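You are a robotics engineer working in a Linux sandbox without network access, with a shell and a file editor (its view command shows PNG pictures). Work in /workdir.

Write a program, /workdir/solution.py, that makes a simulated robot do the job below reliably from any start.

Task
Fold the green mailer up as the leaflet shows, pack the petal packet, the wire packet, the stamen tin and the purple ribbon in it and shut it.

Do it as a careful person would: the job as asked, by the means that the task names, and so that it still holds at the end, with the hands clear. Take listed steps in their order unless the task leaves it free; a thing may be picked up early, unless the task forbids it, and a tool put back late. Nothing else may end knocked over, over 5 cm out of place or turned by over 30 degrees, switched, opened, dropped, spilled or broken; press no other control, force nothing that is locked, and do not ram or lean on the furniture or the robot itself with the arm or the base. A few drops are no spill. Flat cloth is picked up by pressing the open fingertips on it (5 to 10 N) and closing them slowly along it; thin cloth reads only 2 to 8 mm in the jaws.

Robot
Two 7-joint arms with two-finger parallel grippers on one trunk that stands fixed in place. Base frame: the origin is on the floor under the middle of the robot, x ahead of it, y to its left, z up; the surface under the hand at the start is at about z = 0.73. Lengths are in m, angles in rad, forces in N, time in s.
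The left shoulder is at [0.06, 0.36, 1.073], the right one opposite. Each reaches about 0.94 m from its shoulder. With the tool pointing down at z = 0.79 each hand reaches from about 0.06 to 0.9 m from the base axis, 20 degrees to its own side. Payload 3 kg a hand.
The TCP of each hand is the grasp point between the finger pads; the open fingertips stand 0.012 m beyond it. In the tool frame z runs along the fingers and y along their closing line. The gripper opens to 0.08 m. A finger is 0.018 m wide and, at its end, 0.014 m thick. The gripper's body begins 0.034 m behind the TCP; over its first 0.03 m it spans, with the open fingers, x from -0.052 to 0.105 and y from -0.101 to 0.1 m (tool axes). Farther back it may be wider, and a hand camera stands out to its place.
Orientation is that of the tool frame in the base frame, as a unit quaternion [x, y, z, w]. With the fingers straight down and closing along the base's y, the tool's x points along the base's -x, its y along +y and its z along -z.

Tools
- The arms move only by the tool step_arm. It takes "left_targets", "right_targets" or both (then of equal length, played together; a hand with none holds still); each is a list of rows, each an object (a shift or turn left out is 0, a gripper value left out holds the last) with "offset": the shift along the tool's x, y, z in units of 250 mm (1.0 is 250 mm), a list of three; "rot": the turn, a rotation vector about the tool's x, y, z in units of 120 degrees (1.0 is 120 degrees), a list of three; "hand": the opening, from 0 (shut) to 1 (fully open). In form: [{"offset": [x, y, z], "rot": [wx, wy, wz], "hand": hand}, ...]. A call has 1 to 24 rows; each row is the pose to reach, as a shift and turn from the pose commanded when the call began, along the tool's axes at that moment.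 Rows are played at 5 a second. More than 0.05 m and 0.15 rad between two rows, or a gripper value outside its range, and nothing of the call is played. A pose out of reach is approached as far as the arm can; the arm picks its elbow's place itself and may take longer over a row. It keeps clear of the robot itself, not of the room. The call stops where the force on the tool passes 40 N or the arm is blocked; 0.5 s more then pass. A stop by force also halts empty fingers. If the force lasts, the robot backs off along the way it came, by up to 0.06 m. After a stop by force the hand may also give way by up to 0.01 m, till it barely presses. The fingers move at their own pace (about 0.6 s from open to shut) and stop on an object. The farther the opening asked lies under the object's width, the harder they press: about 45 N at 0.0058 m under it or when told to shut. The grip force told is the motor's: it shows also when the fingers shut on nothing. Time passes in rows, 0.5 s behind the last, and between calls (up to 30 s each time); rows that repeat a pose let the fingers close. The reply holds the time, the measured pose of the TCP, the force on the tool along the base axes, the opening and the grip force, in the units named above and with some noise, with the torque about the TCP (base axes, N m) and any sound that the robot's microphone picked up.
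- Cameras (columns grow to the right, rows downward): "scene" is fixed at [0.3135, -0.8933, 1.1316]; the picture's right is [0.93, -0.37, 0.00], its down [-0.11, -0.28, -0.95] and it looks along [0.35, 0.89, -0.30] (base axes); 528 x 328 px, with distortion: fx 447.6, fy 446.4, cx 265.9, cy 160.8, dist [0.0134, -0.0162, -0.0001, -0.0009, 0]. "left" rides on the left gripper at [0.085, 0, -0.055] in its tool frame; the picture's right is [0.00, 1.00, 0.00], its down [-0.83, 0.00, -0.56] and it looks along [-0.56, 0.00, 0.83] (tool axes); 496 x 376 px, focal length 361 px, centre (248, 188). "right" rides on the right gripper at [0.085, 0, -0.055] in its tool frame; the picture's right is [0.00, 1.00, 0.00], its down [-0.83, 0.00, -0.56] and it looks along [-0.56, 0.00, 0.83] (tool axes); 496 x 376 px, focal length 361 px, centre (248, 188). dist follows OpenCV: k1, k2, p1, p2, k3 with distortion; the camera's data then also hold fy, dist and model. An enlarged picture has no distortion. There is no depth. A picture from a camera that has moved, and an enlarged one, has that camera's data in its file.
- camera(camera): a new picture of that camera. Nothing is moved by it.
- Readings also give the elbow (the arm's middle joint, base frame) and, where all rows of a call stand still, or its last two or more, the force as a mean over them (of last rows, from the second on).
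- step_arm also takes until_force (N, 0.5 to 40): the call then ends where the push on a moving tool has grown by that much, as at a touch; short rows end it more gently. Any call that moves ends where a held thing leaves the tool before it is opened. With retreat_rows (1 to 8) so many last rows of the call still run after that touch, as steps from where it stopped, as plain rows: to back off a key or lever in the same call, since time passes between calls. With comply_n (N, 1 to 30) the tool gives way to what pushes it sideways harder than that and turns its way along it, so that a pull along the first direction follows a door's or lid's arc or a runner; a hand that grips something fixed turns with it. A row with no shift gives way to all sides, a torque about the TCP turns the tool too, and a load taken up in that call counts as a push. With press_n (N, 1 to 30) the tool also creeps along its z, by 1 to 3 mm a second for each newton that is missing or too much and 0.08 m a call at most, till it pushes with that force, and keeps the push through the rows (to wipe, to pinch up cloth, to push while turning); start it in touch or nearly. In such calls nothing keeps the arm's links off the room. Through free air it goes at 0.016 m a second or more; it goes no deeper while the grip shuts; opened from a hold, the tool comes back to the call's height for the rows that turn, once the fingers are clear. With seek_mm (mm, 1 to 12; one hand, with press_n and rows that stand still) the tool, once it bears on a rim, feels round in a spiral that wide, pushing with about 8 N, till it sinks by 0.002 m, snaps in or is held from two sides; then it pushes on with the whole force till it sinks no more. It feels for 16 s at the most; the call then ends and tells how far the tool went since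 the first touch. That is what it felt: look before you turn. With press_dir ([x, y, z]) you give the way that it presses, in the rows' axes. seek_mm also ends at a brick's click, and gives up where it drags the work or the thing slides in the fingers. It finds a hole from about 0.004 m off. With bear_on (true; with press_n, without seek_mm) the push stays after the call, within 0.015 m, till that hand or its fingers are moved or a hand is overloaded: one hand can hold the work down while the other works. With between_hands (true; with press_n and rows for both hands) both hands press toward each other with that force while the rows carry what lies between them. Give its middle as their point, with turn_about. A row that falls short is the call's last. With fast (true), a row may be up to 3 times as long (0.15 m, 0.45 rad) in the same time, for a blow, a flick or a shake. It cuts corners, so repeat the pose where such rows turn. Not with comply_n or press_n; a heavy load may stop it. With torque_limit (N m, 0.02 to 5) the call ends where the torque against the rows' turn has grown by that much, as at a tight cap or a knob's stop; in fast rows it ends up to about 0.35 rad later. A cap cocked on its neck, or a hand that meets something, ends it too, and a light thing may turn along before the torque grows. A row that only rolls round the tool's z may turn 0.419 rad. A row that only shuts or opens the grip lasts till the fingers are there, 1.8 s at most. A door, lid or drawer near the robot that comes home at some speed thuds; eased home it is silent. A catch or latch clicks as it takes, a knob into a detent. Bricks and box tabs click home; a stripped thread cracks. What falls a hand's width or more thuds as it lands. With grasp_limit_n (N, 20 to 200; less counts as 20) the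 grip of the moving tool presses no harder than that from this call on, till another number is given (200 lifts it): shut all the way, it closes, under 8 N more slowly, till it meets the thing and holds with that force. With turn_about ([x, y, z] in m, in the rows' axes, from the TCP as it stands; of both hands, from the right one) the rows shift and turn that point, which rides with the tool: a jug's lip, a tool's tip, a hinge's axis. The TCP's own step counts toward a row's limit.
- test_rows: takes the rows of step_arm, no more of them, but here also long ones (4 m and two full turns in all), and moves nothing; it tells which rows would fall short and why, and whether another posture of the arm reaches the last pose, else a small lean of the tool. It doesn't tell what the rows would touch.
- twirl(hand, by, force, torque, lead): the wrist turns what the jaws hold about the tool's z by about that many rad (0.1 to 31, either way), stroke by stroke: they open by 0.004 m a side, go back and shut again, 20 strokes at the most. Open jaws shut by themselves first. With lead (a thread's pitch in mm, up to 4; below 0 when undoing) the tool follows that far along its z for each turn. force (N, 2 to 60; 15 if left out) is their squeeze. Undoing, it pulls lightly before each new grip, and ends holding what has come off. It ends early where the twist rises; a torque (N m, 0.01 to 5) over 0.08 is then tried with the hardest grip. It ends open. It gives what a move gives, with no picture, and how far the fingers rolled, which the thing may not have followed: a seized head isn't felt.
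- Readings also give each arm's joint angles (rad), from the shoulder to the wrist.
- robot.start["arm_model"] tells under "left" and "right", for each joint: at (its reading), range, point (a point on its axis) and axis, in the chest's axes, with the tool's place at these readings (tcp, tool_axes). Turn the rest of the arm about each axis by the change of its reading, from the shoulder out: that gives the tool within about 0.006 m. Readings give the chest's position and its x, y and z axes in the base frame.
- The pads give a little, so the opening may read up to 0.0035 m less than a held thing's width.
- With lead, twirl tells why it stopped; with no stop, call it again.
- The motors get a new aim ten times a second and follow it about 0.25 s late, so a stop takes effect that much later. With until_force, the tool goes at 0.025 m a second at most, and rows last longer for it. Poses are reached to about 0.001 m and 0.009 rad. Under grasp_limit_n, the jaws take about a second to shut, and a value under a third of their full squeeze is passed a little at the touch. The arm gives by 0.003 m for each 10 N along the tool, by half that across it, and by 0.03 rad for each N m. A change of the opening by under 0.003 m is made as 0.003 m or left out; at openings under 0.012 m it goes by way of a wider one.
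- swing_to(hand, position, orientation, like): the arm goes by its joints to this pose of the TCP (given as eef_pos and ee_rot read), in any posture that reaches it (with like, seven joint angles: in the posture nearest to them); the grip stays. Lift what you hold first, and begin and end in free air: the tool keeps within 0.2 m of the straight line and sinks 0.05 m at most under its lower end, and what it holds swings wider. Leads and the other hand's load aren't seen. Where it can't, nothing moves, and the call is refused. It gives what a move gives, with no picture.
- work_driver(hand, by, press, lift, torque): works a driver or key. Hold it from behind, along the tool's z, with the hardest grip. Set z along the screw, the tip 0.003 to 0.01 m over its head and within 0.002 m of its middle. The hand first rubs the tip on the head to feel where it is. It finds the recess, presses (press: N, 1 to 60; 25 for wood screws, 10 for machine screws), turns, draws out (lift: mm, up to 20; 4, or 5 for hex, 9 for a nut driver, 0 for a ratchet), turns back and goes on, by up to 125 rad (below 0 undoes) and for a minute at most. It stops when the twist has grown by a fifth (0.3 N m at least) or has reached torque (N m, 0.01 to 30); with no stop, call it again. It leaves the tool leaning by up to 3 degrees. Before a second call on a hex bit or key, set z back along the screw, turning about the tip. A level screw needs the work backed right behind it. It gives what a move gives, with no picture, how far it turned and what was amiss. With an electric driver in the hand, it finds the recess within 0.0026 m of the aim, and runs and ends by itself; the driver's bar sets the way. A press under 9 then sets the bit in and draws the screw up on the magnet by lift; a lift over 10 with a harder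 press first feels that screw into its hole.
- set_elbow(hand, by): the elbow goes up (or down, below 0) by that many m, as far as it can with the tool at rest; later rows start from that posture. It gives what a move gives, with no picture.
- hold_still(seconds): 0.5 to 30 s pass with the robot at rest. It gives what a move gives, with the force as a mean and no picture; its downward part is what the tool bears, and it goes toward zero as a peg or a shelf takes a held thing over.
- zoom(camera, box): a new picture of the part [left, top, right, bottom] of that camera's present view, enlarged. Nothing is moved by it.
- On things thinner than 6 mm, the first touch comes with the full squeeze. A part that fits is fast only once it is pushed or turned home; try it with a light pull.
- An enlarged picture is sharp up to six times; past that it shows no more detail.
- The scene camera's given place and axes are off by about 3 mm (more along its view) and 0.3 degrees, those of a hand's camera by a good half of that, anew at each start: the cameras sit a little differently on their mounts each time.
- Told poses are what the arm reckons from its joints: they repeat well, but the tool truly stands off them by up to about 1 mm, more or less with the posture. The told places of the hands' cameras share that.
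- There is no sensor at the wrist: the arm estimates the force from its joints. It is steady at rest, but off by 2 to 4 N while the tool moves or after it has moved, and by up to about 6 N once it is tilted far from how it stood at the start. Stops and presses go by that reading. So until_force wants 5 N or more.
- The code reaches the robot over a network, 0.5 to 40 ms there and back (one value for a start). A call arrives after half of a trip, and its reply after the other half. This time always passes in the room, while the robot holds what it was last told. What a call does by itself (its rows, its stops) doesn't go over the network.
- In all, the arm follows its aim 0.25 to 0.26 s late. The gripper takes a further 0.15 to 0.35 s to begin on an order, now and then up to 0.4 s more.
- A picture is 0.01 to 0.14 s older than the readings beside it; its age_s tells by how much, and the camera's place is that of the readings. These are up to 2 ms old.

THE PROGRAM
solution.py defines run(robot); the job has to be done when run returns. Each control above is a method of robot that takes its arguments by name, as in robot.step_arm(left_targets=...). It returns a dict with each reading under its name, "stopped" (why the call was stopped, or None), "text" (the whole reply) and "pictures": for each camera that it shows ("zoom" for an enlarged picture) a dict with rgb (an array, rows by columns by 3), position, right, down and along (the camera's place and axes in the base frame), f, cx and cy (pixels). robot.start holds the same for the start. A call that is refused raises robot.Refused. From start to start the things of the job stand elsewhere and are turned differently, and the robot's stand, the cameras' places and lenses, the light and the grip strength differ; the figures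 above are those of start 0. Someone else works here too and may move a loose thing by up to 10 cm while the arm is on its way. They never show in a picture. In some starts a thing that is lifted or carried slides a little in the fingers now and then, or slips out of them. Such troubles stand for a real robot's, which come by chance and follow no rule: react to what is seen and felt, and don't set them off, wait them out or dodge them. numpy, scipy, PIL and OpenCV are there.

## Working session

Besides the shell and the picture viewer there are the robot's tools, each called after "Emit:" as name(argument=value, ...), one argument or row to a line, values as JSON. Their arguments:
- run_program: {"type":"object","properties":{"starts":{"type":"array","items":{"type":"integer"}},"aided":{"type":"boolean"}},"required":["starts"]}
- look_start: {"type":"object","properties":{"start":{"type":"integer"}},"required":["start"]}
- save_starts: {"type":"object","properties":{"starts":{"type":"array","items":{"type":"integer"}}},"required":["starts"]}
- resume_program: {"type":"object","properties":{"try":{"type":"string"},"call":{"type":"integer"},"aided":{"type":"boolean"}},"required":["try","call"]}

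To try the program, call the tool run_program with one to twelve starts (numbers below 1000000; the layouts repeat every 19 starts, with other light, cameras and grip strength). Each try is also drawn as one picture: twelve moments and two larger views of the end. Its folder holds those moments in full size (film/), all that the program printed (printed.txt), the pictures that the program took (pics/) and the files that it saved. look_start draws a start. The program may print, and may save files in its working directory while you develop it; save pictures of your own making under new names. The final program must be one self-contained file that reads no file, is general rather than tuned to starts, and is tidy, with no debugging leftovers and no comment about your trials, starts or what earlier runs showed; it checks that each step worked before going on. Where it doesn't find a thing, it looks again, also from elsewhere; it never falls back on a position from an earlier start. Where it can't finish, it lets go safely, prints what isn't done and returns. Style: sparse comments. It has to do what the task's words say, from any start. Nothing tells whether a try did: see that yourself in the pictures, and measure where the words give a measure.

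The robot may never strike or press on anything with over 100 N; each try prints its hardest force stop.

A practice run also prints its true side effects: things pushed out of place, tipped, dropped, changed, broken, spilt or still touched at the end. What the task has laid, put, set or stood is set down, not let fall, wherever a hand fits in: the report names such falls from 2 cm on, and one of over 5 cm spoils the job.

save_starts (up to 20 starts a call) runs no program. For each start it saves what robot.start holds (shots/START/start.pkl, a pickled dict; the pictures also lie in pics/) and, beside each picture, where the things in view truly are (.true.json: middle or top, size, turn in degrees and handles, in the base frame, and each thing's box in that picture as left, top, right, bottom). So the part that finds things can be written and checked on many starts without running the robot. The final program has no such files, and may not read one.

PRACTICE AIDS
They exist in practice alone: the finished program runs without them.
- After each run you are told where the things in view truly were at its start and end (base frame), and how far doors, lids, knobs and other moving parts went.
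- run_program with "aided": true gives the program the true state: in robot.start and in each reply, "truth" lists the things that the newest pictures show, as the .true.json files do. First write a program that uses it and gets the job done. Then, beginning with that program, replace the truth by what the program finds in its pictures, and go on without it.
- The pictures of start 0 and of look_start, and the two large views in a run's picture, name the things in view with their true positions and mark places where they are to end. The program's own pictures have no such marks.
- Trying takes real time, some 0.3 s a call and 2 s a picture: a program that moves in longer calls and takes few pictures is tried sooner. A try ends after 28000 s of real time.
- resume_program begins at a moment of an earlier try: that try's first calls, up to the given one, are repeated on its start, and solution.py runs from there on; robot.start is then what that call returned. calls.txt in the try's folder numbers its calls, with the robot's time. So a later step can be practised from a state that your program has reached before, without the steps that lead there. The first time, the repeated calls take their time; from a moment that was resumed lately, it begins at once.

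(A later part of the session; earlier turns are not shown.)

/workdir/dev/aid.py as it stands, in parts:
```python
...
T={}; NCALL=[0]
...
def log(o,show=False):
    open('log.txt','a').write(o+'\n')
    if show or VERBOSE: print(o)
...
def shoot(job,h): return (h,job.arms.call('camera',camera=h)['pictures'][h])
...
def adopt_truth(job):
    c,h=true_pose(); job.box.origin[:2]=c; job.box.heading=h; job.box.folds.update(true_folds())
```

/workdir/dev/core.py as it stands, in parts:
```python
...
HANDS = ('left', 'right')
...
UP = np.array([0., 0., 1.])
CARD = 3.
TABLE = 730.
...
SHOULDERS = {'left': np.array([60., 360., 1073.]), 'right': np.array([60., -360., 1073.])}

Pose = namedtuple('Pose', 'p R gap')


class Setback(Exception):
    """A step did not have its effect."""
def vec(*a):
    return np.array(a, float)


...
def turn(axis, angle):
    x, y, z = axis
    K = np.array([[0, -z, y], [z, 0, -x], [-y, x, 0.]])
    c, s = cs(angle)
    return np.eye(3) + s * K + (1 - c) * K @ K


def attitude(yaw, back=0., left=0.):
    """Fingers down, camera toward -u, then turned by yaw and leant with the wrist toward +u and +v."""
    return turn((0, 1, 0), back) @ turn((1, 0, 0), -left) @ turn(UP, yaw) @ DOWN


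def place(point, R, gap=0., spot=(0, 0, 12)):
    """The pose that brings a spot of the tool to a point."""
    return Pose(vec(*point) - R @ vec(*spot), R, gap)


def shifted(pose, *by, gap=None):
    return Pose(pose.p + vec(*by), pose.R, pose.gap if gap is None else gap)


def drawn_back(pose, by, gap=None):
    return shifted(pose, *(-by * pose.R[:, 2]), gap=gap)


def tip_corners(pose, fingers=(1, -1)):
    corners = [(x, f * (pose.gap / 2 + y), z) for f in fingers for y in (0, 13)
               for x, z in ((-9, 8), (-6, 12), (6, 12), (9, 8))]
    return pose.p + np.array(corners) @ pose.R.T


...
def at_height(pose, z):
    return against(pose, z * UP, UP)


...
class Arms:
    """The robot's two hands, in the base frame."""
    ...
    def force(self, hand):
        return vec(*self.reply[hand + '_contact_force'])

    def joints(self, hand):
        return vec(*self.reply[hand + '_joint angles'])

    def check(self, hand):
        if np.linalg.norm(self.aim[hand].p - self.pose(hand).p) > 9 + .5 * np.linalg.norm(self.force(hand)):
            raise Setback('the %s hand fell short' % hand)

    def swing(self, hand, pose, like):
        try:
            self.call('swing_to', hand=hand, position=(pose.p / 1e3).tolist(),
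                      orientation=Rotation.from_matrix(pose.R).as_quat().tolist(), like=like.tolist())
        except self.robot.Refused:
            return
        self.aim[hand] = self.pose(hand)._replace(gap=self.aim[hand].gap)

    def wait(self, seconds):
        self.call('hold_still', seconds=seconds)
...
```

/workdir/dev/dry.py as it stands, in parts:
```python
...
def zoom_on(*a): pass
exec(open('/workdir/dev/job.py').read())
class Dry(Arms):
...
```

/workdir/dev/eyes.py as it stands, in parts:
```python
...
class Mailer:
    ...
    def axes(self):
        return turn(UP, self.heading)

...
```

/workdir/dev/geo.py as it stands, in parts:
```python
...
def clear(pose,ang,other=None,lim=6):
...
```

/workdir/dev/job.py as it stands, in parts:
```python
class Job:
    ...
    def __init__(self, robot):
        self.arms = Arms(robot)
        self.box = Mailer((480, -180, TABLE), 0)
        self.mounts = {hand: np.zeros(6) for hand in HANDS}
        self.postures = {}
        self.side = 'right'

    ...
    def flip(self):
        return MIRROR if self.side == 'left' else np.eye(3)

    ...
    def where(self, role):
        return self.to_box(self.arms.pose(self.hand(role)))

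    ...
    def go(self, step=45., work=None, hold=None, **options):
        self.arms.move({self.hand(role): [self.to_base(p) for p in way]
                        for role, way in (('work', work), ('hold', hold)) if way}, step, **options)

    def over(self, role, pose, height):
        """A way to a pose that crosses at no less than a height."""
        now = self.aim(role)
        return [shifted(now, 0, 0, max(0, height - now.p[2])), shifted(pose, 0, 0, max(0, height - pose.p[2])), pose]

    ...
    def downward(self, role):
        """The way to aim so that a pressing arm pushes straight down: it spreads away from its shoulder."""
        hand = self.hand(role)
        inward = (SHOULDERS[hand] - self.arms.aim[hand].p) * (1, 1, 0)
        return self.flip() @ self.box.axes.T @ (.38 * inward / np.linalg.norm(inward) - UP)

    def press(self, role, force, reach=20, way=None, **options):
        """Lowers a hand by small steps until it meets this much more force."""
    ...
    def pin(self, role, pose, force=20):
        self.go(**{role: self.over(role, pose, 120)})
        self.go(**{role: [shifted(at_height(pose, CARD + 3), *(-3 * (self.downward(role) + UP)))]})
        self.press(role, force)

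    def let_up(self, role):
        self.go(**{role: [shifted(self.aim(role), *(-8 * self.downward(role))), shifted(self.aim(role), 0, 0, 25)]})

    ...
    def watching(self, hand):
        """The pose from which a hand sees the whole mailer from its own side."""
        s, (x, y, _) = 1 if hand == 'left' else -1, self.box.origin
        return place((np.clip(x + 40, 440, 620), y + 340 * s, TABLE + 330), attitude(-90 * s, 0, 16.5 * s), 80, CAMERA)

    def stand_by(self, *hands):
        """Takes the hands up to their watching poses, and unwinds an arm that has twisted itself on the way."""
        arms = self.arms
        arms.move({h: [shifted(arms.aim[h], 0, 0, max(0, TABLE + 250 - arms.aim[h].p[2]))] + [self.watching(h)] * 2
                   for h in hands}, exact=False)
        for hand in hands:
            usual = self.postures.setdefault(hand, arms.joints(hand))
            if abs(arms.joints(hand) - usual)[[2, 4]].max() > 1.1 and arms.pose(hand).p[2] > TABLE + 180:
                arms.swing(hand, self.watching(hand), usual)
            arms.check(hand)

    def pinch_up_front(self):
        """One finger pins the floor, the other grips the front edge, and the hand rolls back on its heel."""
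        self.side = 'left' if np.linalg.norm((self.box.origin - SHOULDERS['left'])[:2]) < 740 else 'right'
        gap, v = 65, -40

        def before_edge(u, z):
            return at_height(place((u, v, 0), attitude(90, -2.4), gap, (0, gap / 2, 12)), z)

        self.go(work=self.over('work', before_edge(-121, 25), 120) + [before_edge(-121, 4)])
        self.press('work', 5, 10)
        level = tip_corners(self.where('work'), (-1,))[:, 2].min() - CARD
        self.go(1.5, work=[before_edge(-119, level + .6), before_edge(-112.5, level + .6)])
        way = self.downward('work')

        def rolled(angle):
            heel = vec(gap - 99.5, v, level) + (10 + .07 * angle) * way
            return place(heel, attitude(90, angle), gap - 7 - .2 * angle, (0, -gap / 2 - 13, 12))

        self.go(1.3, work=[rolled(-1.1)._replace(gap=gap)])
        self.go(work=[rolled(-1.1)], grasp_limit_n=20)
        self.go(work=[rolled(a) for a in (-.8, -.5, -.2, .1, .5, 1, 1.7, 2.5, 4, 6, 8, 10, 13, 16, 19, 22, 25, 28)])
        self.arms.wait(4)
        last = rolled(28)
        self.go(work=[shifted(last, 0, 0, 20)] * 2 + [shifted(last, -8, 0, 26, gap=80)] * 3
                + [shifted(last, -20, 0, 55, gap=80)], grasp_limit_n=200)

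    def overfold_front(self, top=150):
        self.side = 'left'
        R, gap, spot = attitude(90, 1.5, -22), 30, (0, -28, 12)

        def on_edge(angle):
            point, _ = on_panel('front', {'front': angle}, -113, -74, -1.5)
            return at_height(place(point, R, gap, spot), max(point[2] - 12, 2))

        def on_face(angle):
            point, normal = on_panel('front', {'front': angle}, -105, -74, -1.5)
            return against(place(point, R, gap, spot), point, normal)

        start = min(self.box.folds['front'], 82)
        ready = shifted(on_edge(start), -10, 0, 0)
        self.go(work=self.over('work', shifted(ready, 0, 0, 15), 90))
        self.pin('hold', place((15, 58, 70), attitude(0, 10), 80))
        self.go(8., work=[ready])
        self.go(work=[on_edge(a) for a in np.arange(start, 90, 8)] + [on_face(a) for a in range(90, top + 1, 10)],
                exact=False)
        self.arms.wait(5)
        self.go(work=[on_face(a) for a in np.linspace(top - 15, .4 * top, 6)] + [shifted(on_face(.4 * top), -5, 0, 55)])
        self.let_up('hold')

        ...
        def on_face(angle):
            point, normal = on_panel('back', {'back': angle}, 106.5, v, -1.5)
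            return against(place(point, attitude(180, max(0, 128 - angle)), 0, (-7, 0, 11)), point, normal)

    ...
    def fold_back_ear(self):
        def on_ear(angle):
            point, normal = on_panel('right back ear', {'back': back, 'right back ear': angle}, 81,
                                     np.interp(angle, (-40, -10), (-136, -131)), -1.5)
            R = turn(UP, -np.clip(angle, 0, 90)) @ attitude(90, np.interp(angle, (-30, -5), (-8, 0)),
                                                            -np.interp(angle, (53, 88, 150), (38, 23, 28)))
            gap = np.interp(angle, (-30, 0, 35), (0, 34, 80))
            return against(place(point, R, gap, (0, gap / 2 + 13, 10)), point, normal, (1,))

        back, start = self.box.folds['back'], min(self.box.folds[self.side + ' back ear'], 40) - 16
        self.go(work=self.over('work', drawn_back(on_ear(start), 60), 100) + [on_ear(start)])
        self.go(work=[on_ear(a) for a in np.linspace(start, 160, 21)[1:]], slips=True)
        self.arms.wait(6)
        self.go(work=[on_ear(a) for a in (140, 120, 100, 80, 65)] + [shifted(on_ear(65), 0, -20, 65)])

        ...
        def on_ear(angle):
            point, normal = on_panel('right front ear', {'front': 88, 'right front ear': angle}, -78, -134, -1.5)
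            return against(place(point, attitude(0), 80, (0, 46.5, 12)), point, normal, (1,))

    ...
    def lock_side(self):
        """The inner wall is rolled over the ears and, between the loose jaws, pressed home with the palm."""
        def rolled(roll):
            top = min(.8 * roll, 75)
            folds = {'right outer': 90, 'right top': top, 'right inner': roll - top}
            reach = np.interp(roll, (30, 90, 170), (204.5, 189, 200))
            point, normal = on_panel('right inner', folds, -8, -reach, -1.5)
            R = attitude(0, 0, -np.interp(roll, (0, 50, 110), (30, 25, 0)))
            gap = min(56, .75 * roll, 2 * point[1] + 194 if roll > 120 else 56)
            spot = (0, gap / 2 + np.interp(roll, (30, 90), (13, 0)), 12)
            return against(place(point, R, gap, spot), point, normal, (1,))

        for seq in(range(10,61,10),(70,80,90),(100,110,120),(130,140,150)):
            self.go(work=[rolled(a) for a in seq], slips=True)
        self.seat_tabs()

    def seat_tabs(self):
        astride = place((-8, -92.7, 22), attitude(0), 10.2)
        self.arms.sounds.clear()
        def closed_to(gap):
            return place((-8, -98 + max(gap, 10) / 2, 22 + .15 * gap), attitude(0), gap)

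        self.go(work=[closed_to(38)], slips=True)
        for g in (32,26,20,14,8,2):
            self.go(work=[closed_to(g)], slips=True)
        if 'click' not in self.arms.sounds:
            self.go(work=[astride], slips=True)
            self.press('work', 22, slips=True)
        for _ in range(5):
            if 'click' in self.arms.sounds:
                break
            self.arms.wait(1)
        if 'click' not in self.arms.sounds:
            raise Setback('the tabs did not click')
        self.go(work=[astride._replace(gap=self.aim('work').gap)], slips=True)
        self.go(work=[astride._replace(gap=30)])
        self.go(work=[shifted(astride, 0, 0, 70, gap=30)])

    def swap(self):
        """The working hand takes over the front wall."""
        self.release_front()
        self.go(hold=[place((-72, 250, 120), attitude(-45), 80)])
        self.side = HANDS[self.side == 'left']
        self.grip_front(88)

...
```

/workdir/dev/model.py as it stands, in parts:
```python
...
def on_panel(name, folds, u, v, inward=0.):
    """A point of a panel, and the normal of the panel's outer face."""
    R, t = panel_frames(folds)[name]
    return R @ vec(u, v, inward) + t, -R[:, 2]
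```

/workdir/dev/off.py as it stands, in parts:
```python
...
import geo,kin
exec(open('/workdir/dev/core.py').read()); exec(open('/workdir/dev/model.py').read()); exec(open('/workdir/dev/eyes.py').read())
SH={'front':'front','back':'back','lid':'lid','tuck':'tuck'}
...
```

```bash
cd /workdir
python3 - <<'EOF'
p='/workdir/dev/job.py'; s=open(p).read()
s=s.replace("        self.postures = {}\n","")
a=s.index("        for hand in hands:\n            usual"); b=s.index("    def pinch_up_front")
s=s[:a]+'''        for hand in hands:
            if abs(arms.joints(hand) - POSTURES[hand])[[2, 4]].max() > .7 and arms.pose(hand).p[2] > TABLE + 180:
                arms.swing(hand, self.watching(hand), POSTURES[hand])
            arms.settle(hand)

'''+s[b:]
a=s.index("        def rolled(angle):\n            heel"); b=s.index("        self.go(work=[rolled(-1.1)], grasp")
s=s[:a]+'''        def rolled(angle):
            heel = vec(gap - 99.5, v, level) + (depth + .06 * angle) * way
            return place(heel, attitude(90, angle), gap - 7 - .2 * angle, (0, -gap / 2 - 13, 12))

        depth, before = 6, self.force('work')[2]
        self.go(1.3, work=[rolled(-1.1)._replace(gap=gap)])
        depth += np.clip((23 + before - self.force('work')[2]) / 2.8, 1, 5)
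        self.go(1.3, work=[rolled(-1.1)._replace(gap=gap)])
'''+s[b:]
s=s.replace("[shifted(on_face(.4 * top), -5, 0, 55)])","[shifted(on_face(.4 * top), -5, 0, 55)],\n                exact=False)")
s=s.replace("self.go(**{role: [shifted(at_height(pose, CARD + 3), *(-3 * (self.downward(role) + UP)))]})","self.go(25., **{role: [shifted(at_height(pose, CARD + z), *(-3 * (self.downward(role) + UP))) for z in (12, 4)]})")
s=s.replace("""{'back': back, 'right back ear': angle}, 81,
""","""{'back': back, 'right back ear': angle}, 81 - lower,
""")
s=s.replace("""        def on_ear(angle):
            point, normal = on_panel('right back ear'""","""        def on_ear(angle, lower=0):
            point, normal = on_panel('right back ear'""")
s=s.replace("""        self.go(work=[on_ear(a) for a in np.linspace(start, 160, 21)[1:]], slips=True)
        self.arms.wait(6)
        self.go(work=[on_ear(a) for a in (140, 120, 100, 80, 65)] + [shifted(on_ear(65), 0, -20, 65)])""",
"""        self.go(work=[on_ear(a) for a in np.linspace(start, 125, 17)[1:]]
                + [on_ear(a, lower) for a, lower in ((134, 2), (142, 4), (149, 6), (154, 8))], slips=True, exact=False)
        self.go(work=[on_ear(155, lower) for lower in np.linspace(8, 15, 20)], exact=False)
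        self.go(work=[on_ear(140, 12)] + [on_ear(a) for a in (120, 100, 80, 65)] + [shifted(on_ear(65), 0, -20, 65)])""")
s=s.replace("""        for seq in(range(10,61,10),(70,80,90),(100,110,120),(130,140,150)):
            self.go(work=[rolled(a) for a in seq], slips=True)
""","""        self.go(work=[rolled(a) for a in range(10, 151, 10)], slips=True)
""")
a=s.index("    def seat_tabs"); b=s.index("    def swap")
s=s[:a]+'''    def seat_tabs(self):
        """Under the palm's push the hand rocks, which sweeps the tabs over their slots."""
        def astride(gap):
            return place((-8, -98.3 + gap / 2, 22 + .15 * gap), attitude(0), gap)

        def rocked(pose, angle):
            return place(drawn_back(pose, 34).p, turn((1, 0, 0), -angle) @ pose.R, pose.gap, (0, 0, -34))

        self.arms.sounds.clear()
        for gap in (38, 30, 22, 16, 13):
            self.go(work=[astride(gap)], slips=True)
        for first in (0, -2, -3):
            self.go(work=[rocked(astride(13), first)], slips=True)
            self.press('work', 13, slips=True)
            pressed = self.aim('work')
            for sweep in np.arange(.4, 6.5, .4).reshape(4, -1):
                if 'click' not in self.arms.sounds:
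                    self.go(work=[rocked(pressed, a) for a in sweep], slips=True)
            if 'click' in self.arms.sounds:
                self.press('work', 6, slips=True)
                break
        else:
            raise Setback('the tabs did not click')
        self.go(work=[astride(13)], slips=True)
        self.go(work=[astride(13)._replace(gap=30)] * 2 + [shifted(astride(13), 0, 0, 70, gap=30)], slips=True)

'''+s[b:]
open(p,'w').write(s)
p='/workdir/dev/core.py'; s=open(p).read()
s=s.replace("""
Pose = namedtuple""","""POSTURES = {'left': np.array([.5, 0, 0, 2.1, .3, .9, -1.2]), 'right': np.array([-.4, 0, 0, 2.2, .3, 1.1, -2.1])}

Pose = namedtuple""")
s=s.replace("""        self.aim[hand] = self.pose(hand)._replace(gap=self.aim[hand].gap)

    def wait""","""        self.aim[hand] = pose

    def settle(self, hand):
        \"\"\"Takes up a difference between a free hand's aim and its place, such as a stop leaves.\"\"\"
        self.check(hand)
        aim, pose = self.aim[hand], self.pose(hand)
        if np.linalg.norm(aim.p - pose.p) > 1.6 or Rotation.from_matrix(aim.R.T @ pose.R).magnitude() > .012:
            self.aim[hand] = pose._replace(gap=aim.gap)

    def wait""")
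open(p,'w').write(s)
p='/workdir/dev/aid.py'; s=open(p).read()
s+='''_swing=Arms.swing
def _lsw(self,h,*a):
    _swing(self,h,*a); log('    swung '+h+str(self.joints(h).round(1).tolist())+'e(%.1f,%.1f,%.1f|%.2f)'%(*(self.pose(h).p-self.aim[h].p),np.degrees(Rotation.from_matrix(self.pose(h).R@self.aim[h].R.T).magnitude())))
Arms.swing=_lsw
'''
open(p,'w').write(s)
EOF
dev/b "calib,plan,pinch,first_front,snap,hoist,snap,J.overfold_front,snap,J.overfold_back,snap,shift,snap1,J.fold_back_ear,snap1,J.fold_front_ear,snap1,side1,J.lock_side,snap1,J.release_front,snap,'left',grip,J.fold_back_ear,snap1,J.fold_front_ear,snap1,side2,J.lock_side,J.release_front,snap,items"
```

```text
(no output)
```

Emit:
run_program(
  starts=[3,6,10,11],
  aided=true,
)

```text
start 3: the program ran to its end; ended at 147 s after 96 calls; force stops 3, the hardest at 40 N; side effects: none; picture: runs/068_start3/film.png
truly, at the start (base frame, m): green mailer middle [0.59, -0.29, 0.731], turned -105.0 degrees; petal packet middle [0.742, 0.116, 0.745], turned -96.0 degrees; green mailer inside top [0.594, -0.291, 0.733], turned -105.0 degrees; wire packet middle [0.657, 0.125, 0.744], turned -96.0 degrees; stamen tin middle [0.755, 0.256, 0.745], turned 174.0 degrees; purple ribbon middle [0.671, 0.264, 0.745], turned -6.0 degrees; green mailer front wall middle [0.507, -0.268, 0.731], turned to 0.0 degrees (shut 90.0, open 0.0); green mailer left outer wall middle [0.621, -0.169, 0.731], turned to -0.0 degrees (shut 90.0, open 0.0); green mailer left front ear middle [0.538, -0.155, 0.731], turned to -0.0 degrees (shut 90.0, open 0.0); green mailer back wall middle [0.673, -0.311, 0.731], turned to -0.0 degrees (shut 90.0, open 0.0); green mailer left wall top middle [0.63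, -0.137, 0.731], turned to 0.0 degrees (shut 90.0, open 0.0); green mailer left back ear middle [0.701, -0.198, 0.731], turned to 0.0 degrees (shut 90.0, open 0.0); green mailer right outer wall middle [0.558, -0.411, 0.731], turned to -0.0 degrees (shut 90.0, open 0.0); green mailer right front ear middle [0.479, -0.382, 0.731], turned to -0.0 degrees (shut 90.0, open 0.0); green mailer left inner wall middle [0.638, -0.107, 0.731], turned to 0.0 degrees (shut 90.0, open 0.0); green mailer right back ear middle [0.642, -0.425, 0.731], turned to 0.0 degrees (shut 90.0, open 0.0)
truly, at the end (base frame, m): green mailer middle [0.621, -0.298, 0.732], turned -103.0 degrees; petal packet middle [0.742, 0.116, 0.745], turned -96.0 degrees; green mailer inside top [0.625, -0.299, 0.733], turned -103.0 degrees; wire packet middle [0.657, 0.125, 0.744], turned -96.0 degrees; stamen tin middle [0.755, 0.256, 0.745], turned 174.0 degrees; purple ribbon middle [0.671, 0.264, 0.745], turned -6.0 degrees; green mailer right inner wall middle [0.579, -0.482, 0.732], turned to -0.3 degrees (shut 90.0, open 0.0); green mailer left inner wall middle [0.663, -0.113, 0.732], turned to -0.1 degrees (shut 90.0, open 0.0); green mailer right wall top middle [0.586, -0.451, 0.732], turned to -0.3 degrees (shut 90.0, open 0.0); green mailer left wall top middle [0.656, -0.144, 0.732], turned to -0.1 degrees (shut 90.0, open 0.0); green mailer right back ear middle [0.677, -0.431, 0.732], turned to 0.8 degrees (shut 90.0, open 0.0); green mailer right outer wall middle [0.593, -0.42, 0.732], turned to 0.4 degrees (shut 90.0, open 0.0); green mailer left front ear middle [0.565, -0.165, 0.732], turned to 0.9 degrees (shut 90.0, open 0.0); green mailer left outer wall middle [0.648, -0.176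, 0.732], turned to 0.3 degrees (shut 90.0, open 0.0); green mailer right lid wing middle [0.764, -0.439, 0.732], turned to 0.3 degrees (shut 90.0, open 0.0); green mailer right front ear middle [0.513, -0.394, 0.732], turned to 0.1 degrees (shut 90.0, open 0.0)
truly, parts that move: green mailer front wall turns from 90 (shut) to 0 (open) degrees: 0 at the start, 0 to 0.3 on the way, 0.3 at the end; green mailer left outer wall turns from 90 (shut) to 0 (open) degrees: -0 at the start, -0 to 0.8 on the way, 0.3 at the end; green mailer left front ear turns from 90 (shut) to 0 (open) degrees: -0 at the start, -0 to 1.1 on the way, 0.9 at the end; green mailer back wall turns from 90 (shut) to 0 (open) degrees: -0 at the start, -0 to 0.1 on the way, 0 at the end; green mailer left wall top turns from 90 (shut) to 0 (open) degrees: 0 at the start, -0.1 to 0 on the way, -0.1 at the end; green mailer left back ear turns from 90 (shut) to 0 (open) degrees: 0 at the start, 0 to 0.6 on the way, 0.5 at the end; green mailer right outer wall turns from 90 (shut) to 0 (open) degrees: -0 at the start, -0 to 0.9 on the way, 0.4 at the end; green mailer right front ear turns from 90 (shut) to 0 (open) degrees: -0 at the start, -0 to 0.1 on the way, 0.1 at the end
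[35] SETBACK in pinch a hand was stopped: stopped in row 14 (right hand): the force on the tool passed its limit at 40 N (the readin t=54 R[1,0,1] off(7.3,0.2,0.3) 
[47] SETBACK in pinch a hand was stopped: stopped in row 1 (right hand): the force on the tool passed its limit at 40 N (the reading t=70 R[1,0,2] off(5.0,0.7,0.2) 
[90] SETBACK in pinch a hand was stopped: stopped in row 15 (right hand): the force on the tool passed its limit at 40 N (the readin t=144 R[-1,0,3] off(9.0,0.3,0.4) 
[93] SETBACK no pinch t=147 off(0.0,0.0,0.0)

start 6: the program ran to its end; ended at 353 s after 189 calls; force stops 1, the hardest at 40 N; side effects: parcel front is still touched; picture: runs/068_start6/film.png
truly, at the start (base frame, m): green mailer middle [0.364, -0.179, 0.731], turned -81.0 degrees; petal packet middle [0.659, 0.26, 0.745], turned -79.0 degrees; green mailer inside top [0.368, -0.178, 0.733], turned -81.0 degrees; wire packet middle [0.576, 0.243, 0.744], turned -79.0 degrees; stamen tin middle [0.631, 0.398, 0.745], turned -169.0 degrees; purple ribbon middle [0.548, 0.381, 0.745], turned 11.0 degrees; parts board middle [0.608, 0.311, 0.733], turned -169.0 degrees; green mailer left back ear middle [0.428, -0.049, 0.731], turned to 0.0 degrees (shut 90.0, open 0.0); green mailer left outer wall middle [0.344, -0.056, 0.731], turned to -0.0 degrees (shut 90.0, open 0.0); green mailer left wall top middle [0.338, -0.024, 0.731], turned to 0.0 degrees (shut 90.0, open 0.0); green mailer left inner wall middle [0.333, 0.008, 0.731], turned to 0.0 degrees (shut 90.0, open 0.0); green mailer left lid wing middle [0.515, -0.046, 0.731], turned to 0.0 degrees (shut 90.0, open 0.0); green mailer back wall middle [0.449, -0.165, 0.731], turned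 to -0.0 degrees (shut 90.0, open 0.0); green mailer left front ear middle [0.262, -0.077, 0.731], turned to -0.0 degrees (shut 90.0, open 0.0); green mailer lid middle [0.531, -0.151, 0.731], turned to -0.0 degrees (shut 90.0, open 0.0); green mailer front wall middle [0.28, -0.193, 0.731], turned to 0.0 degrees (shut 90.0, open 0.0)
truly, at the end (base frame, m): green mailer middle [0.511, -0.218, 0.732], turned -90.0 degrees; petal packet middle [0.659, 0.26, 0.745], turned -79.0 degrees; green mailer inside top [0.515, -0.218, 0.733], turned -90.0 degrees; wire packet middle [0.576, 0.243, 0.744], turned -79.0 degrees; stamen tin middle [0.631, 0.398, 0.745], turned -169.0 degrees; purple ribbon middle [0.548, 0.381, 0.745], turned 11.0 degrees; green mailer right front ear middle [0.479, -0.311, 0.76], turned to 89.5 degrees (shut 90.0, open 0.0); green mailer front wall middle [0.454, -0.219, 0.76], turned to 88.2 degrees (shut 90.0, open 0.0); green mailer right inner wall middle [0.511, -0.307, 0.761], turned to 90.5 degrees (shut 90.0, open 0.0); green mailer right wall top middle [0.511, -0.311, 0.79], turned to 88.8 degrees (shut 90.0, open 0.0); green mailer right outer wall middle [0.511, -0.314, 0.761], turned to 89.5 degrees (shut 90.0, open 0.0); green mailer left lid wing middle [0.567, -0.112, 0.845], turned to 0.1 degrees (shut 90.0, open 0.0); green mailer left inner wall middle [0.51, -0.029, 0.734], turned to 1.2 degrees (shut 90.0, open 0.0); green mailer left wall top middle [0.51, -0.061, 0.732], turned to 1.1 degrees (shut 90.0, open 0.0); green mailer back wall middle [0.568, -0.218, 0.761], turned to 89.5 degrees (shut 90.0, open 0.0); green mailer left back ear middle [0.547, -0.111, 0.759], turned to 53.5 degrees (shut 90.0, open 0.0)
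truly, parts that move: green mailer left back ear turns from 90 (shut) to 0 (open) degrees: 0 at the start, -74 to 96.8 on the way, 53.5 at the end; green mailer left outer wall turns from 90 (shut) to 0 (open) degrees: -0 at the start, -0 to 2.7 on the way, 0.6 at the end; green mailer left wall top turns from 90 (shut) to 0 (open) degrees: 0 at the start, -0.5 to 3.2 on the way, 1.1 at the end; green mailer left inner wall turns from 90 (shut) to 0 (open) degrees: 0 at the start, -0.1 to 2.5 on the way, 1.2 at the end; green mailer left lid wing turns from 90 (shut) to 0 (open) degrees: 0 at the start, 0 to 0.1 on the way, 0.1 at the end; green mailer back wall turns from 90 (shut) to 0 (open) degrees: -0 at the start, -0 to 160.9 on the way, 89.5 at the end; green mailer left front ear turns from 90 (shut) to 0 (open) degrees: -0 at the start, -15.9 to -0 on the way, -3.2 at the end; green mailer lid turns from 90 (shut) to 0 (open) degrees: -0 at the start, -5.1 to 2.3 on the way, 0.7 at the end
[36] SETBACK in pinch a hand was stopped: stopped in row 1 (left hand): the force on the tool passed its limit at 40 N (the readings t=53 L[-1,0,1] off(3.8,-0.9,-0.3) 
[186] SETBACK the left hand fell short t=353 L[0,-3,-2]e(-4.6,35.5,7.7|4.8) R[2,-1,1]w3.0/32N off(-0.7,0.4,0.2)

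start 10: the program ran to its end; ended at 177 s after 100 calls; force stops 1, the hardest at 40 N; side effects: none; picture: runs/068_start10/film.png
truly, at the start (base frame, m): green mailer middle [0.482, -0.216, 0.731], turned -56.0 degrees; petal packet middle [0.577, 0.074, 0.745], turned 171.0 degrees; green mailer inside top [0.485, -0.214, 0.733], turned -56.0 degrees; wire packet middle [0.59, 0.158, 0.744], turned 171.0 degrees; stamen tin middle [0.716, 0.052, 0.745], turned 81.0 degrees; purple ribbon middle [0.729, 0.136, 0.745], turned -99.0 degrees; green mailer right outer wall middle [0.551, -0.32, 0.731], turned to -0.0 degrees (shut 90.0, open 0.0); parts board middle [0.643, 0.104, 0.733], turned 81.0 degrees; green mailer right front ear middle [0.477, -0.36, 0.731], turned to -0.0 degrees (shut 90.0, open 0.0); green mailer right wall top middle [0.569, -0.347, 0.731], turned to 0.0 degrees (shut 90.0, open 0.0); green mailer right inner wall middle [0.587, -0.373, 0.731], turned to 0.0 degrees (shut 90.0, open 0.0); green mailer front wall middle [0.411, -0.263, 0.731], turned to 0.0 degrees (shut 90.0, open 0.0); green mailer right back ear middle [0.617, -0.267, 0.731], turned to 0.0 degrees (shut 90.0, open 0.0); green mailer back wall middle [0.553, -0.168, 0.731], turned to -0.0 degrees (shut 90.0, open 0.0); green mailer left lid wing middle [0.565, -0.033, 0.731], turned to 0.0 degrees (shut 90.0, open 0.0); green mailer right lid wing middle [0.682, -0.209, 0.731], turned to 0.0 degrees (shut 90.0, open 0.0)
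truly, at the end (base frame, m): green mailer middle [0.528, -0.187, 0.732], turned -64.0 degrees; petal packet middle [0.579, 0.077, 0.745], turned 171.0 degrees; green mailer inside top [0.531, -0.185, 0.733], turned -64.0 degrees; wire packet middle [0.592, 0.161, 0.744], turned 171.0 degrees; stamen tin middle [0.717, 0.056, 0.745], turned 81.0 degrees; purple ribbon middle [0.73, 0.14, 0.745], turned -99.0 degrees; parts board middle [0.644, 0.107, 0.733], turned 81.0 degrees; green mailer left lid wing middle [0.635, -0.017, 0.732], turned to 0.0 degrees (shut 90.0, open 0.0); green mailer left back ear middle [0.552, -0.045, 0.732], turned to 0.5 degrees (shut 90.0, open 0.0); green mailer right front ear middle [0.515, -0.323, 0.755], turned to 0.8 degrees (shut 90.0, open 0.0); green mailer left inner wall middle [0.445, -0.016, 0.732], turned to -0.2 degrees (shut 90.0, open 0.0); green mailer left wall top middle [0.459, -0.045, 0.732], turned to -0.3 degrees (shut 90.0, open 0.0); green mailer right inner wall middle [0.61, -0.357, 0.732], turned to 0.0 degrees (shut 90.0, open 0.0); green mailer left outer wall middle [0.473, -0.074, 0.732], turned to 0.3 degrees (shut 90.0, open 0.0); green mailer right wall top middle [0.596, -0.328, 0.732], turned to 0.0 degrees (shut 90.0, open 0.0); green mailer right outer wall middle [0.582, -0.299, 0.732], turned to 0.0 degrees (shut 90.0, open 0.0)
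truly, parts that move: green mailer right outer wall turns from 90 (shut) to 0 (open) degrees: -0 at the start, -0 to 0.2 on the way, 0 at the end; green mailer right front ear turns from 90 (shut) to 0 (open) degrees: -0 at the start, -0 to 1.1 on the way, 0.8 at the end; green mailer right wall top turns from 90 (shut) to 0 (open) degrees: 0 at the start, 0 to 0.1 on the way, 0 at the end; green mailer right inner wall turns from 90 (shut) to 0 (open) degrees: 0 at the start, 0 to 0 on the way, 0 at the end; green mailer front wall turns from 90 (shut) to 0 (open) degrees: 0 at the start, 0 to 101.7 on the way, 57.7 at the end; green mailer right back ear turns from 90 (shut) to 0 (open) degrees: 0 at the start, 0 to 0.4 on the way, 0.4 at the end; green mailer back wall turns from 90 (shut) to 0 (open) degrees: -0 at the start, -0 to 0.1 on the way, -0 at the end; green mailer left lid wing turns from 90 (shut) to 0 (open) degrees: 0 at the start, 0 to 0.2 on the way, 0 at the end
[36] SETBACK in pinch a hand was stopped: stopped in row 16 (left hand): the force on the tool passed its limit at 40 N (the reading t=60 L[-1,-1,4] off(7.6,-0.1,-0.4) 
[97] SETBACK the left hand fell short t=176 off(15.5,-3.6,-4.5)

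start 11: the program ran to its end; ended at 369 s after 196 calls; force stops 1, the hardest at 40 N; side effects: parcel front is still touched; parcel right side is still touched; parcel right inner is still touched; picture: runs/068_start11/film.png
truly, at the start (base frame, m): green mailer middle [0.581, -0.259, 0.731], turned -125.0 degrees; petal packet middle [0.578, 0.128, 0.745], turned -105.0 degrees; green mailer inside top [0.584, -0.261, 0.733], turned -125.0 degrees; wire packet middle [0.496, 0.149, 0.744], turned -105.0 degrees; stamen tin middle [0.613, 0.263, 0.745], turned 165.0 degrees; purple ribbon middle [0.531, 0.285, 0.745], turned -15.0 degrees; green mailer front wall middle [0.511, -0.21, 0.731], turned to 0.0 degrees (shut 90.0, open 0.0); green mailer left outer wall middle [0.652, -0.156, 0.731], turned to -0.0 degrees (shut 90.0, open 0.0); green mailer left front ear middle [0.579, -0.114, 0.731], turned to -0.0 degrees (shut 90.0, open 0.0); green mailer back wall middle [0.651, -0.308, 0.731], turned to -0.0 degrees (shut 90.0, open 0.0); green mailer left wall top middle [0.671, -0.13, 0.731], turned to 0.0 degrees (shut 90.0, open 0.0); green mailer left back ear middle [0.717, -0.211, 0.731], turned to 0.0 degrees (shut 90.0, open 0.0); green mailer right outer wall middle [0.509, -0.361, 0.731], turned to -0.0 degrees (shut 90.0, open 0.0); green mailer right front ear middle [0.445, -0.307, 0.731], turned to -0.0 degrees (shut 90.0, open 0.0); green mailer left inner wall middle [0.689, -0.103, 0.731], turned to 0.0 degrees (shut 90.0, open 0.0); parts board middle [0.554, 0.196, 0.733], turned 165.0 degrees
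truly, at the end (base frame, m): green mailer middle [0.51, -0.224, 0.731], turned -91.0 degrees; petal packet middle [0.578, 0.128, 0.745], turned -105.0 degrees; green mailer inside top [0.514, -0.224, 0.733], turned -91.0 degrees; wire packet middle [0.496, 0.149, 0.744], turned -105.0 degrees; stamen tin middle [0.613, 0.263, 0.745], turned 165.0 degrees; purple ribbon middle [0.531, 0.285, 0.745], turned -15.0 degrees; green mailer right inner wall middle [0.509, -0.31, 0.763], turned to 98.9 degrees (shut 90.0, open 0.0); green mailer right outer wall middle [0.509, -0.32, 0.761], turned to 89.2 degrees (shut 90.0, open 0.0); green mailer right front ear middle [0.476, -0.316, 0.76], turned to 89.4 degrees (shut 90.0, open 0.0); green mailer right wall top middle [0.509, -0.317, 0.791], turned to 73.4 degrees (shut 90.0, open 0.0); green mailer right back ear middle [0.542, -0.317, 0.76], turned to 89.4 degrees (shut 90.0, open 0.0); green mailer left front ear middle [0.454, -0.106, 0.759], turned to -0.3 degrees (shut 90.0, open 0.0); green mailer front wall middle [0.453, -0.223, 0.76], turned to 87.8 degrees (shut 90.0, open 0.0); green mailer left outer wall middle [0.512, -0.099, 0.732], turned to 0.7 degrees (shut 90.0, open 0.0); green mailer right lid wing middle [0.57, -0.331, 0.845], turned to 0.1 degrees (shut 90.0, open 0.0); green mailer back wall middle [0.568, -0.225, 0.761], turned to 86.9 degrees (shut 90.0, open 0.0)
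truly, parts that move: green mailer front wall turns from 90 (shut) to 0 (open) degrees: 0 at the start, -2.8 to 141.7 on the way, 87.8 at the end; green mailer left outer wall turns from 90 (shut) to 0 (open) degrees: -0 at the start, -0 to 2.4 on the way, 0.7 at the end; green mailer left front ear turns from 90 (shut) to 0 (open) degrees: -0 at the start, -14.3 to 1 on the way, -0.3 at the end; green mailer back wall turns from 90 (shut) to 0 (open) degrees: -0 at the start, -0 to 160 on the way, 86.9 at the end; green mailer left wall top turns from 90 (shut) to 0 (open) degrees: 0 at the start, -0.5 to 3.6 on the way, 1.3 at the end; green mailer left back ear turns from 90 (shut) to 0 (open) degrees: 0 at the start, -71.2 to 0.4 on the way, -39.7 at the end; green mailer right outer wall turns from 90 (shut) to 0 (open) degrees: -0 at the start, -0 to 89.2 on the way, 89.2 at the end; green mailer right front ear turns from 90 (shut) to 0 (open) degrees: -0 at the start, -14.3 to 146.8 on the way, 89.4 at the end
[19] SETBACK in pinch a hand was stopped: stopped in row 15 (right hand): the force on the tool passed its limit at 40 N (the readin t=30 R[0,1,3] off(12.5,-0.2,1.2) 
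[193] SETBACK the tabs did not click t=369 L[2,-11,0]w2.9/28N R[0,12,6]w15.0/7N off(-1.7,-4.2,-0.8)
```

```bash
cd /workdir; for s in 3 10; do grep -v '  press\|^    q' runs/068_start$s/log.txt | sed -n '/^\[1[0-9]\]   pinch/,$p' | cut -c1-120 | sed 's/pinch_up_front/p/; s/stopped in row/stop/' | head -42; echo; done; grep -h '^    q\|swung' runs/068_start{3,10,11,6}/log.txt | grep -o 'e([^)]*)' | tr '\n' ' ' | cut -c1-1800
```

```text
[11]   p t=13 R[0,0,0] off(-0.0,-0.0,-0.1) 
[16]   p t=19 R[1,0,1] off(2.0,0.2,0.1) 
[17]   p t=21 R[-1,-1,20] off(2.2,0.2,0.1) 
[18]   p t=22 R[1,-3,24] off(2.2,0.2,0.1) 
[19]   p t=24 R[-3,-1,25]w61.3/11N off(2.2,0.2,0.1) 
[20]   p t=28 R[1,1,15] off(4.7,0.2,0.3) 
[22]   p t=35 R[-1,-1,0] off(3.4,-0.4,0.3) 
[26]   p t=40 R[0,1,0] off(-0.1,0.1,0.0) 
[31]   p t=46 R[0,-1,0] off(2.1,0.1,0.2) 
[32]   p t=48 R[-3,-1,21] off(2.1,0.1,0.2) 
[33]   p t=49 R[0,-3,23] off(2.1,0.1,0.2) 
[34]   p t=51 R[-4,-2,24]w61.1/11N off(2.1,0.1,0.2) 
    > 35 stop 14 (right hand): the force on the tool passed its limit at 40 N (the readings are from after the
[35]   p t=54 R[1,0,1] off(7.3,0.2,0.3) 
[35] SETBACK in pinch a hand was stopped: stop 14 (right hand): the force on the tool passed its limit at 40 N
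[39]   p t=61 R[1,0,1] off(0.0,0.2,0.0) 
[44]   p t=66 R[-1,0,2]e(0.5,1.5,0.3|0.5) off(2.9,0.4,0.0) 
[45]   p t=68 R[-3,0,20] off(2.9,0.4,0.0) 
[46]   p t=69 R[-2,0,25] off(2.9,0.4,0.0) 
    > 47 stop 1 (right hand): the force on the tool passed its limit at 40 N (the readings are from after the 
[47]   p t=70 R[1,0,2] off(5.0,0.7,0.2) 
[47] SETBACK in pinch a hand was stopped: stop 1 (right hand): the force on the tool passed its limit at 40 N 
[51]   p t=76 R[0,1,1] off(-0.0,0.1,0.0) 
[56]   p t=82 R[0,0,0] off(3.2,-0.0,0.4) 
[57]   p t=84 R[-2,0,20] off(3.3,0.0,0.3) 
[58]   p t=85 R[-1,1,21] off(3.3,0.0,0.3) 
[59]   p t=87 R[-3,0,22]w60.6/11N off(3.0,-0.1,0.3) 
[60]   p t=91 R[-3,2,17] off(4.7,0.1,0.4) 
[62]   p t=97 R[0,0,0] off(4.0,-0.3,0.5) 
[66]   p t=103 R[0,0,0]e(0.4,1.3,0.8|0.4) off(-0.0,0.1,0.0) 
[71]   p t=109 R[0,0,0] off(2.9,-0.1,0.4) 
[72]   p t=111 R[-1,-1,19] off(2.9,-0.1,0.4) 
[73]   p t=112 R[0,0,21] off(2.9,-0.1,0.4) 
[74]   p t=114 R[-3,-2,23]w61.3/11N off(2.9,0.2,0.4) 
[75]   p t=118 R[1,3,15] off(4.5,-0.3,0.3) 
[77]   p t=125 R[0,0,-1] off(3.3,-0.6,0.2) 
[81]   p t=130 R[0,0,0] off(-0.0,-0.1,0.1) 
[86]   p t=136 R[0,0,0] off(2.5,-0.4,0.3) 
[87]   p t=138 R[2,-1,19] off(3.3,-0.2,0.2) 
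[88]   p t=139 R[1,-2,24] off(3.3,-0.2,0.2) 
[89]   p t=140 R[-4,0,25]w60.3/9N off(3.3,-0.2,0.2) 
    > 90 stop 15 (right hand): the force on the tool passed its limit at 40 N (the readings are from after the

[11]   p t=13 L[1,-1,2] off(0.1,0.0,0.1) 
[16]   p t=18 L[1,-1,1] off(2.4,-0.2,-0.1) 
[17]   p t=20 L[-1,1,16] off(2.4,-0.2,-0.1) 
[18]   p t=22 L[1,1,21] off(2.4,-0.2,-0.1) 
[19]   p t=23 L[-2,0,20]w61.8/10N off(2.4,-0.2,-0.1) 
[20]   p t=27 L[-4,-5,17] off(5.6,0.1,-0.4) 
[22]   p t=34 L[-1,-1,1] off(6.4,1.4,-0.6) 
    swung left[0.4, 0.0, 0.2, 2.2, 0.3, 0.8, -1.2]e(-0.3,-0.1,0.1|0.20)
[27]   p t=42 L[0,1,0] off(0.1,-0.1,0.0) 
[32]   p t=47 L[1,-1,3] off(3.4,-0.2,-0.2) 
[33]   p t=49 L[-1,3,19] off(3.4,-0.2,-0.2) 
[34]   p t=50 L[0,1,22] off(3.4,-0.2,-0.2) 
[35]   p t=56 L[1,1,22]w62.3/9N off(3.2,-0.3,-0.1) 
    > 36 stop 16 (left hand): the force on the tool passed its limit at 40 N (the readings are from after the 
[36]   p t=60 L[-1,-1,4] off(7.6,-0.1,-0.4) 
[36] SETBACK in pinch a hand was stopped: stop 16 (left hand): the force on the tool passed its limit at 40 N 
[40]   p t=66 L[1,-1,1]e(1.2,0.7,-1.3|0.3) off(-0.0,-0.2,-0.0) 
[44]   p t=71 L[-2,-1,4] off(3.2,-0.1,-0.2) 
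[45]   p t=73 L[-2,1,19] off(4.0,0.2,0.1) 
[46]   p t=74 L[-2,2,25] off(4.0,0.2,0.1) 
[47]   p t=80 L[-2,2,25]w62.5/10N off(4.0,0.1,0.1) 
[48]   p t=84 L[-5,-3,20] off(8.2,0.2,-0.2) 
[50]   p t=90 L[0,-1,2]e(0.7,1.0,-1.6|0.3) off(9.7,2.3,-0.3) 
    swung left[0.5, 0.1, 0.1, 2.2, 0.3, 0.8, -1.2]e(-0.1,0.5,-0.0|0.24)
[55]   p t=98 L[-1,-1,1] off(-0.0,-0.1,0.0) 
[60]   p t=104 L[-1,-1,1] off(4.0,-0.4,-0.2) 
[61]   p t=106 L[0,0,16] off(4.0,-0.4,-0.2) 
[62]   p t=107 L[0,0,21] off(4.0,-0.4,-0.2) 
[63]   p t=109 L[0,-2,20]w61.2/7N off(4.1,-0.4,-0.1) 
[64]   p t=113 L[-3,-1,18] off(10.0,-0.4,-0.5) front=4
[66]   p t=120 L[0,0,2] off(10.6,0.4,-0.8) 
[70]   p t=126 L[0,0,0] off(-0.0,0.0,0.0) 
[75]   p t=131 L[0,0,1] off(3.1,-1.6,-0.6) 
[76]   p t=133 L[0,2,15] off(3.1,-1.6,-0.6) 
[77]   p t=134 L[0,2,20] off(3.0,-1.7,-0.6) 
[78]   p t=135 L[0,0,21]w61.8/9N off(3.0,-1.7,-0.6) 
[79]   p t=140 L[-6,-2,21]w53.7/4N off(4.8,-1.3,-1.0) front=34
[81]   p t=146 L[0,-1,1] off(5.2,-0.3,-1.2) front=14
    swung left[0.3, 0.1, 0.2, 2.1, 0.3, 0.8, -1.3]e(0.0,-0.0,-0.4|0.29)
[85] == pinch t=151 off(0.0,0.0,0.0) 
[86]   overfold_front t=154 L[1,-2,2] off(-0.1,0.1,0.0) 
[87]   pin t=157 L[-1,-1,2] R[-2,0,-1] off(-0.1,0.1,0.1) 

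e(-0.3,-0.7,-0.0|0.12) e(-0.3,-0.7,-0.2|0.26) e(-0.4,-0.6,0.4|0.18) e(-0.7,-0.1,0.7|0.18) e(0.2,-0.0,0.7|0.18) e(0.4,-1.0,-1.8|0.18) e(0.1,0.1,0.4|0.18) e(-0.6,-1.7,-1.2|0.18) e(0.0,0.2,-0.0|0.18) e(0.6,-0.3,0.1|0.27) e(-0.2,0.3,0.3|0.18) e(0.9,-0.2,-0.4|0.21) e(0.5,-0.3,-0.6|0.18) e(1.7,-0.9,-1.9|0.45) e(-0.4,-0.7,-0.4|0.42) e(-0.4,0.1,0.2|0.20) e(0.0,0.4,0.5|0.12) e(0.0,0.4,0.4|0.38) e(-0.3,-0.1,0.1|0.20) e(0.6,1.4,-3.7|0.76) e(-0.1,-0.1,0.1|0.38) e(-0.0,0.4,0.4|0.67) e(-0.1,0.1,0.3|0.38) e(-0.1,0.5,-0.0|0.24) e(-0.5,1.3,-0.1|0.08) e(-0.8,-0.1,-0.3|0.31) e(0.3,0.4,0.1|0.29) e(-0.4,0.0,-0.0|0.31) e(0.0,-0.0,-0.4|0.29) e(28.2,16.5,-34.5|0.12) e(-0.5,-0.1,-0.0|0.24) e(0.2,-0.3,-0.0|0.21) e(-0.6,-0.4,0.3|0.12) e(0.0,0.1,0.6|0.18) e(1.9,-1.6,-3.3|0.77) e(0.2,0.4,0.3|0.18) e(0.2,-0.3,-0.0|0.33) e(0.1,0.4,-0.1|0.33) e(-0.2,0.0,0.3|0.18) e(-0.4,-0.9,-0.4|0.19) e(-0.2,-0.4,0.4|0.18) e(-0.1,-0.3,-0.1|0.11) e(0.4,0.1,-0.4|0.20) e(-0.3,-0.1,-0.0|0.29) e(0.0,-0.2,-0.4|0.18) e(-0.7,-0.3,-0.2|0.24) e(-0.1,0.6,0.7|0.24) e(-0.3,-0.3,-0.3|0.18) e(-0.3,0.2,0.1|0.18) e(-0.3,-0.3,0.2|0.08) e(0.2,-0.3,0.4|0.24) e(0.4,-0.4,-0.3|0.12) e(0.2,0.2,-0.3|0.12) e(0.4,-0.5,-0.2|0.20) e(0.0,0.3,0.2|0.24) e(0.3,0.1,-0.6|0.19) e(-0.1,-0.4,-0.3|0.24) e(0.3,0.1,-0.0|0.24) e(0.5,0.2,0.4|0.08) e(-0.1,-0.1,0.1|0.11) e(-0.4,-0.4,-0.2|0.35) e(1.8,-0.4,-0.5|0.50) e(-0.4,-0.2,0.2|0.11) e(-0.5,-0.4,-0.8|0.24) e(-0.4,0.1,0.2|0.11) e(0.3,-0.1,0.3|0.12) e(-0.1,0.2,-0.0|0.24) e(0.0,-0.2,-0.5|0.18) e(-0.3,-0.5,0.2|0.18) e(0.6,0.6,-0.3|0.31) e(-0.1,-0.3,-0.0|0.18) e(-0.2,0.3,-0.1|0.18) e(-0.4,-0.0,-0.2|0.29) e(0.1,0.3,-0.6|0.12) e(-0.5,0.2,0.1|0.31) e(-0.2,-0.2,-0.2|0.18) e(-0.6,0.2,-0.0|0.24) e(0.0,-0.3,0.6|0.33) e(0.2,-0.3,0.4|0.26) e(0.2,0.3,-0.1|0.18) e(0.3,-0.1,0.5|0.08) e(-0.2,0.3,0.4|0.19) 
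```

```bash
cd /workdir
cat > dev/x7.py <<'EOF'
def trial(self,tilt,squeeze,N,tilt2=None,top=3):
    self.side = 'left' if np.linalg.norm((self.box.origin - SHOULDERS['left'])[:2]) < 740 else 'right'
    gap, v = 65, -40
    def tq():
        t=self.flip()@self.box.axes.T@vec(*self.arms.reply[self.side+'_wrist_torque']); return t[1]*(-1 if self.side=='left' else 1)
    def pitch(): 
        R=self.where('work').R; return np.degrees(np.arctan2(-R[0,2],-R[2,2]))
    def st(): return 'F%.0f,%.0f M%.2f p%.1f z%.1f w%.1f/%.0f f%.1f'%(*(self.force('work')-F0)[[0,2]],tq()-M0,pitch(),tip_corners(self.where('work'),(1,))[:,2].min()-level,self.where('work').gap,self.arms.reply[self.side+'_finger_force'],T['front wall']['now'])
    def before_edge(u, z):
        return at_height(place((u, v, 0), attitude(90, -2.4), gap, (0, gap / 2, 12)), z)
    self.go(work=self.over('work', before_edge(-121, 25), 30) + [before_edge(-121, 4)])
    self.press('work', 5, 10)
    level = tip_corners(self.where('work'), (-1,))[:, 2].min() - CARD
    self.go(1.5, work=[before_edge(-119, level + .6), before_edge(-113.2, level + .6)])
    F0=self.force('work'); M0=tq(); way = self.downward('work')
    def rolled(angle,sq):
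        heel = vec(gap - 100.2, v, level) + (depth + .06 * angle) * way
        return place(heel, attitude(90, angle), gap - sq, (0, -gap / 2 - 13, 12))
    depth=N/4
    self.go(1.3, work=[rolled(tilt,0)])
    depth += np.clip((N + F0[2] - self.force('work')[2]) / 2.8, 1, 5)
    self.go(1.3, work=[rolled(tilt,0)])
    o='t%.1f s%d N%d %s L%.1f| %s'%(tilt,squeeze,N,tilt2,level,st())
    try:
        self.go(work=[rolled(tilt,squeeze)], grasp_limit_n=20); o+=' | '+st()
        if tilt2: self.go(work=[rolled(tilt2,squeeze)]); o+=' | '+st()
        self.go(work=[rolled(a,squeeze) for a in np.linspace(tilt2 or tilt,top,6)[1:]]); o+=' | '+st()
        self.go(work=[rolled(-1.1,squeeze)])
        self.go(3,work=[shifted(rolled(-1.1,squeeze),0,0,depth+1)]); self.go(work=[shifted(rolled(-1.1,-2),0,0,depth+12)])
    except Setback as e: o+=' STOP'; self.stand_by(self.side)
    print(o+' end%.1f'%T['front wall']['now'])
    if T['front wall']['now']>.5:
        self.go(work=[at_height(place((-95,v,0),attitude(90),0),z) for z in(20,5)]); self.press('work',8); self.let_up('work')
    self.go(work=[shifted(self.aim('work'),0,0,20)]); shoot(self,self.side); adopt_truth(self)
def s1(j):
    j.stand_by(*HANDS); shoot(j,'left')
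    for a in CASES: trial(j,*a)
CASES=[(-1.1,7,23),(-2,7,23),(-3,7,23),(-2,4,23),(-3,4,23),(-1.1,4,23,-3),(-2,4,14),(-3,7,14)]
EOF
dev/b s1 dev/x7.py
```

```text
(no output)
```

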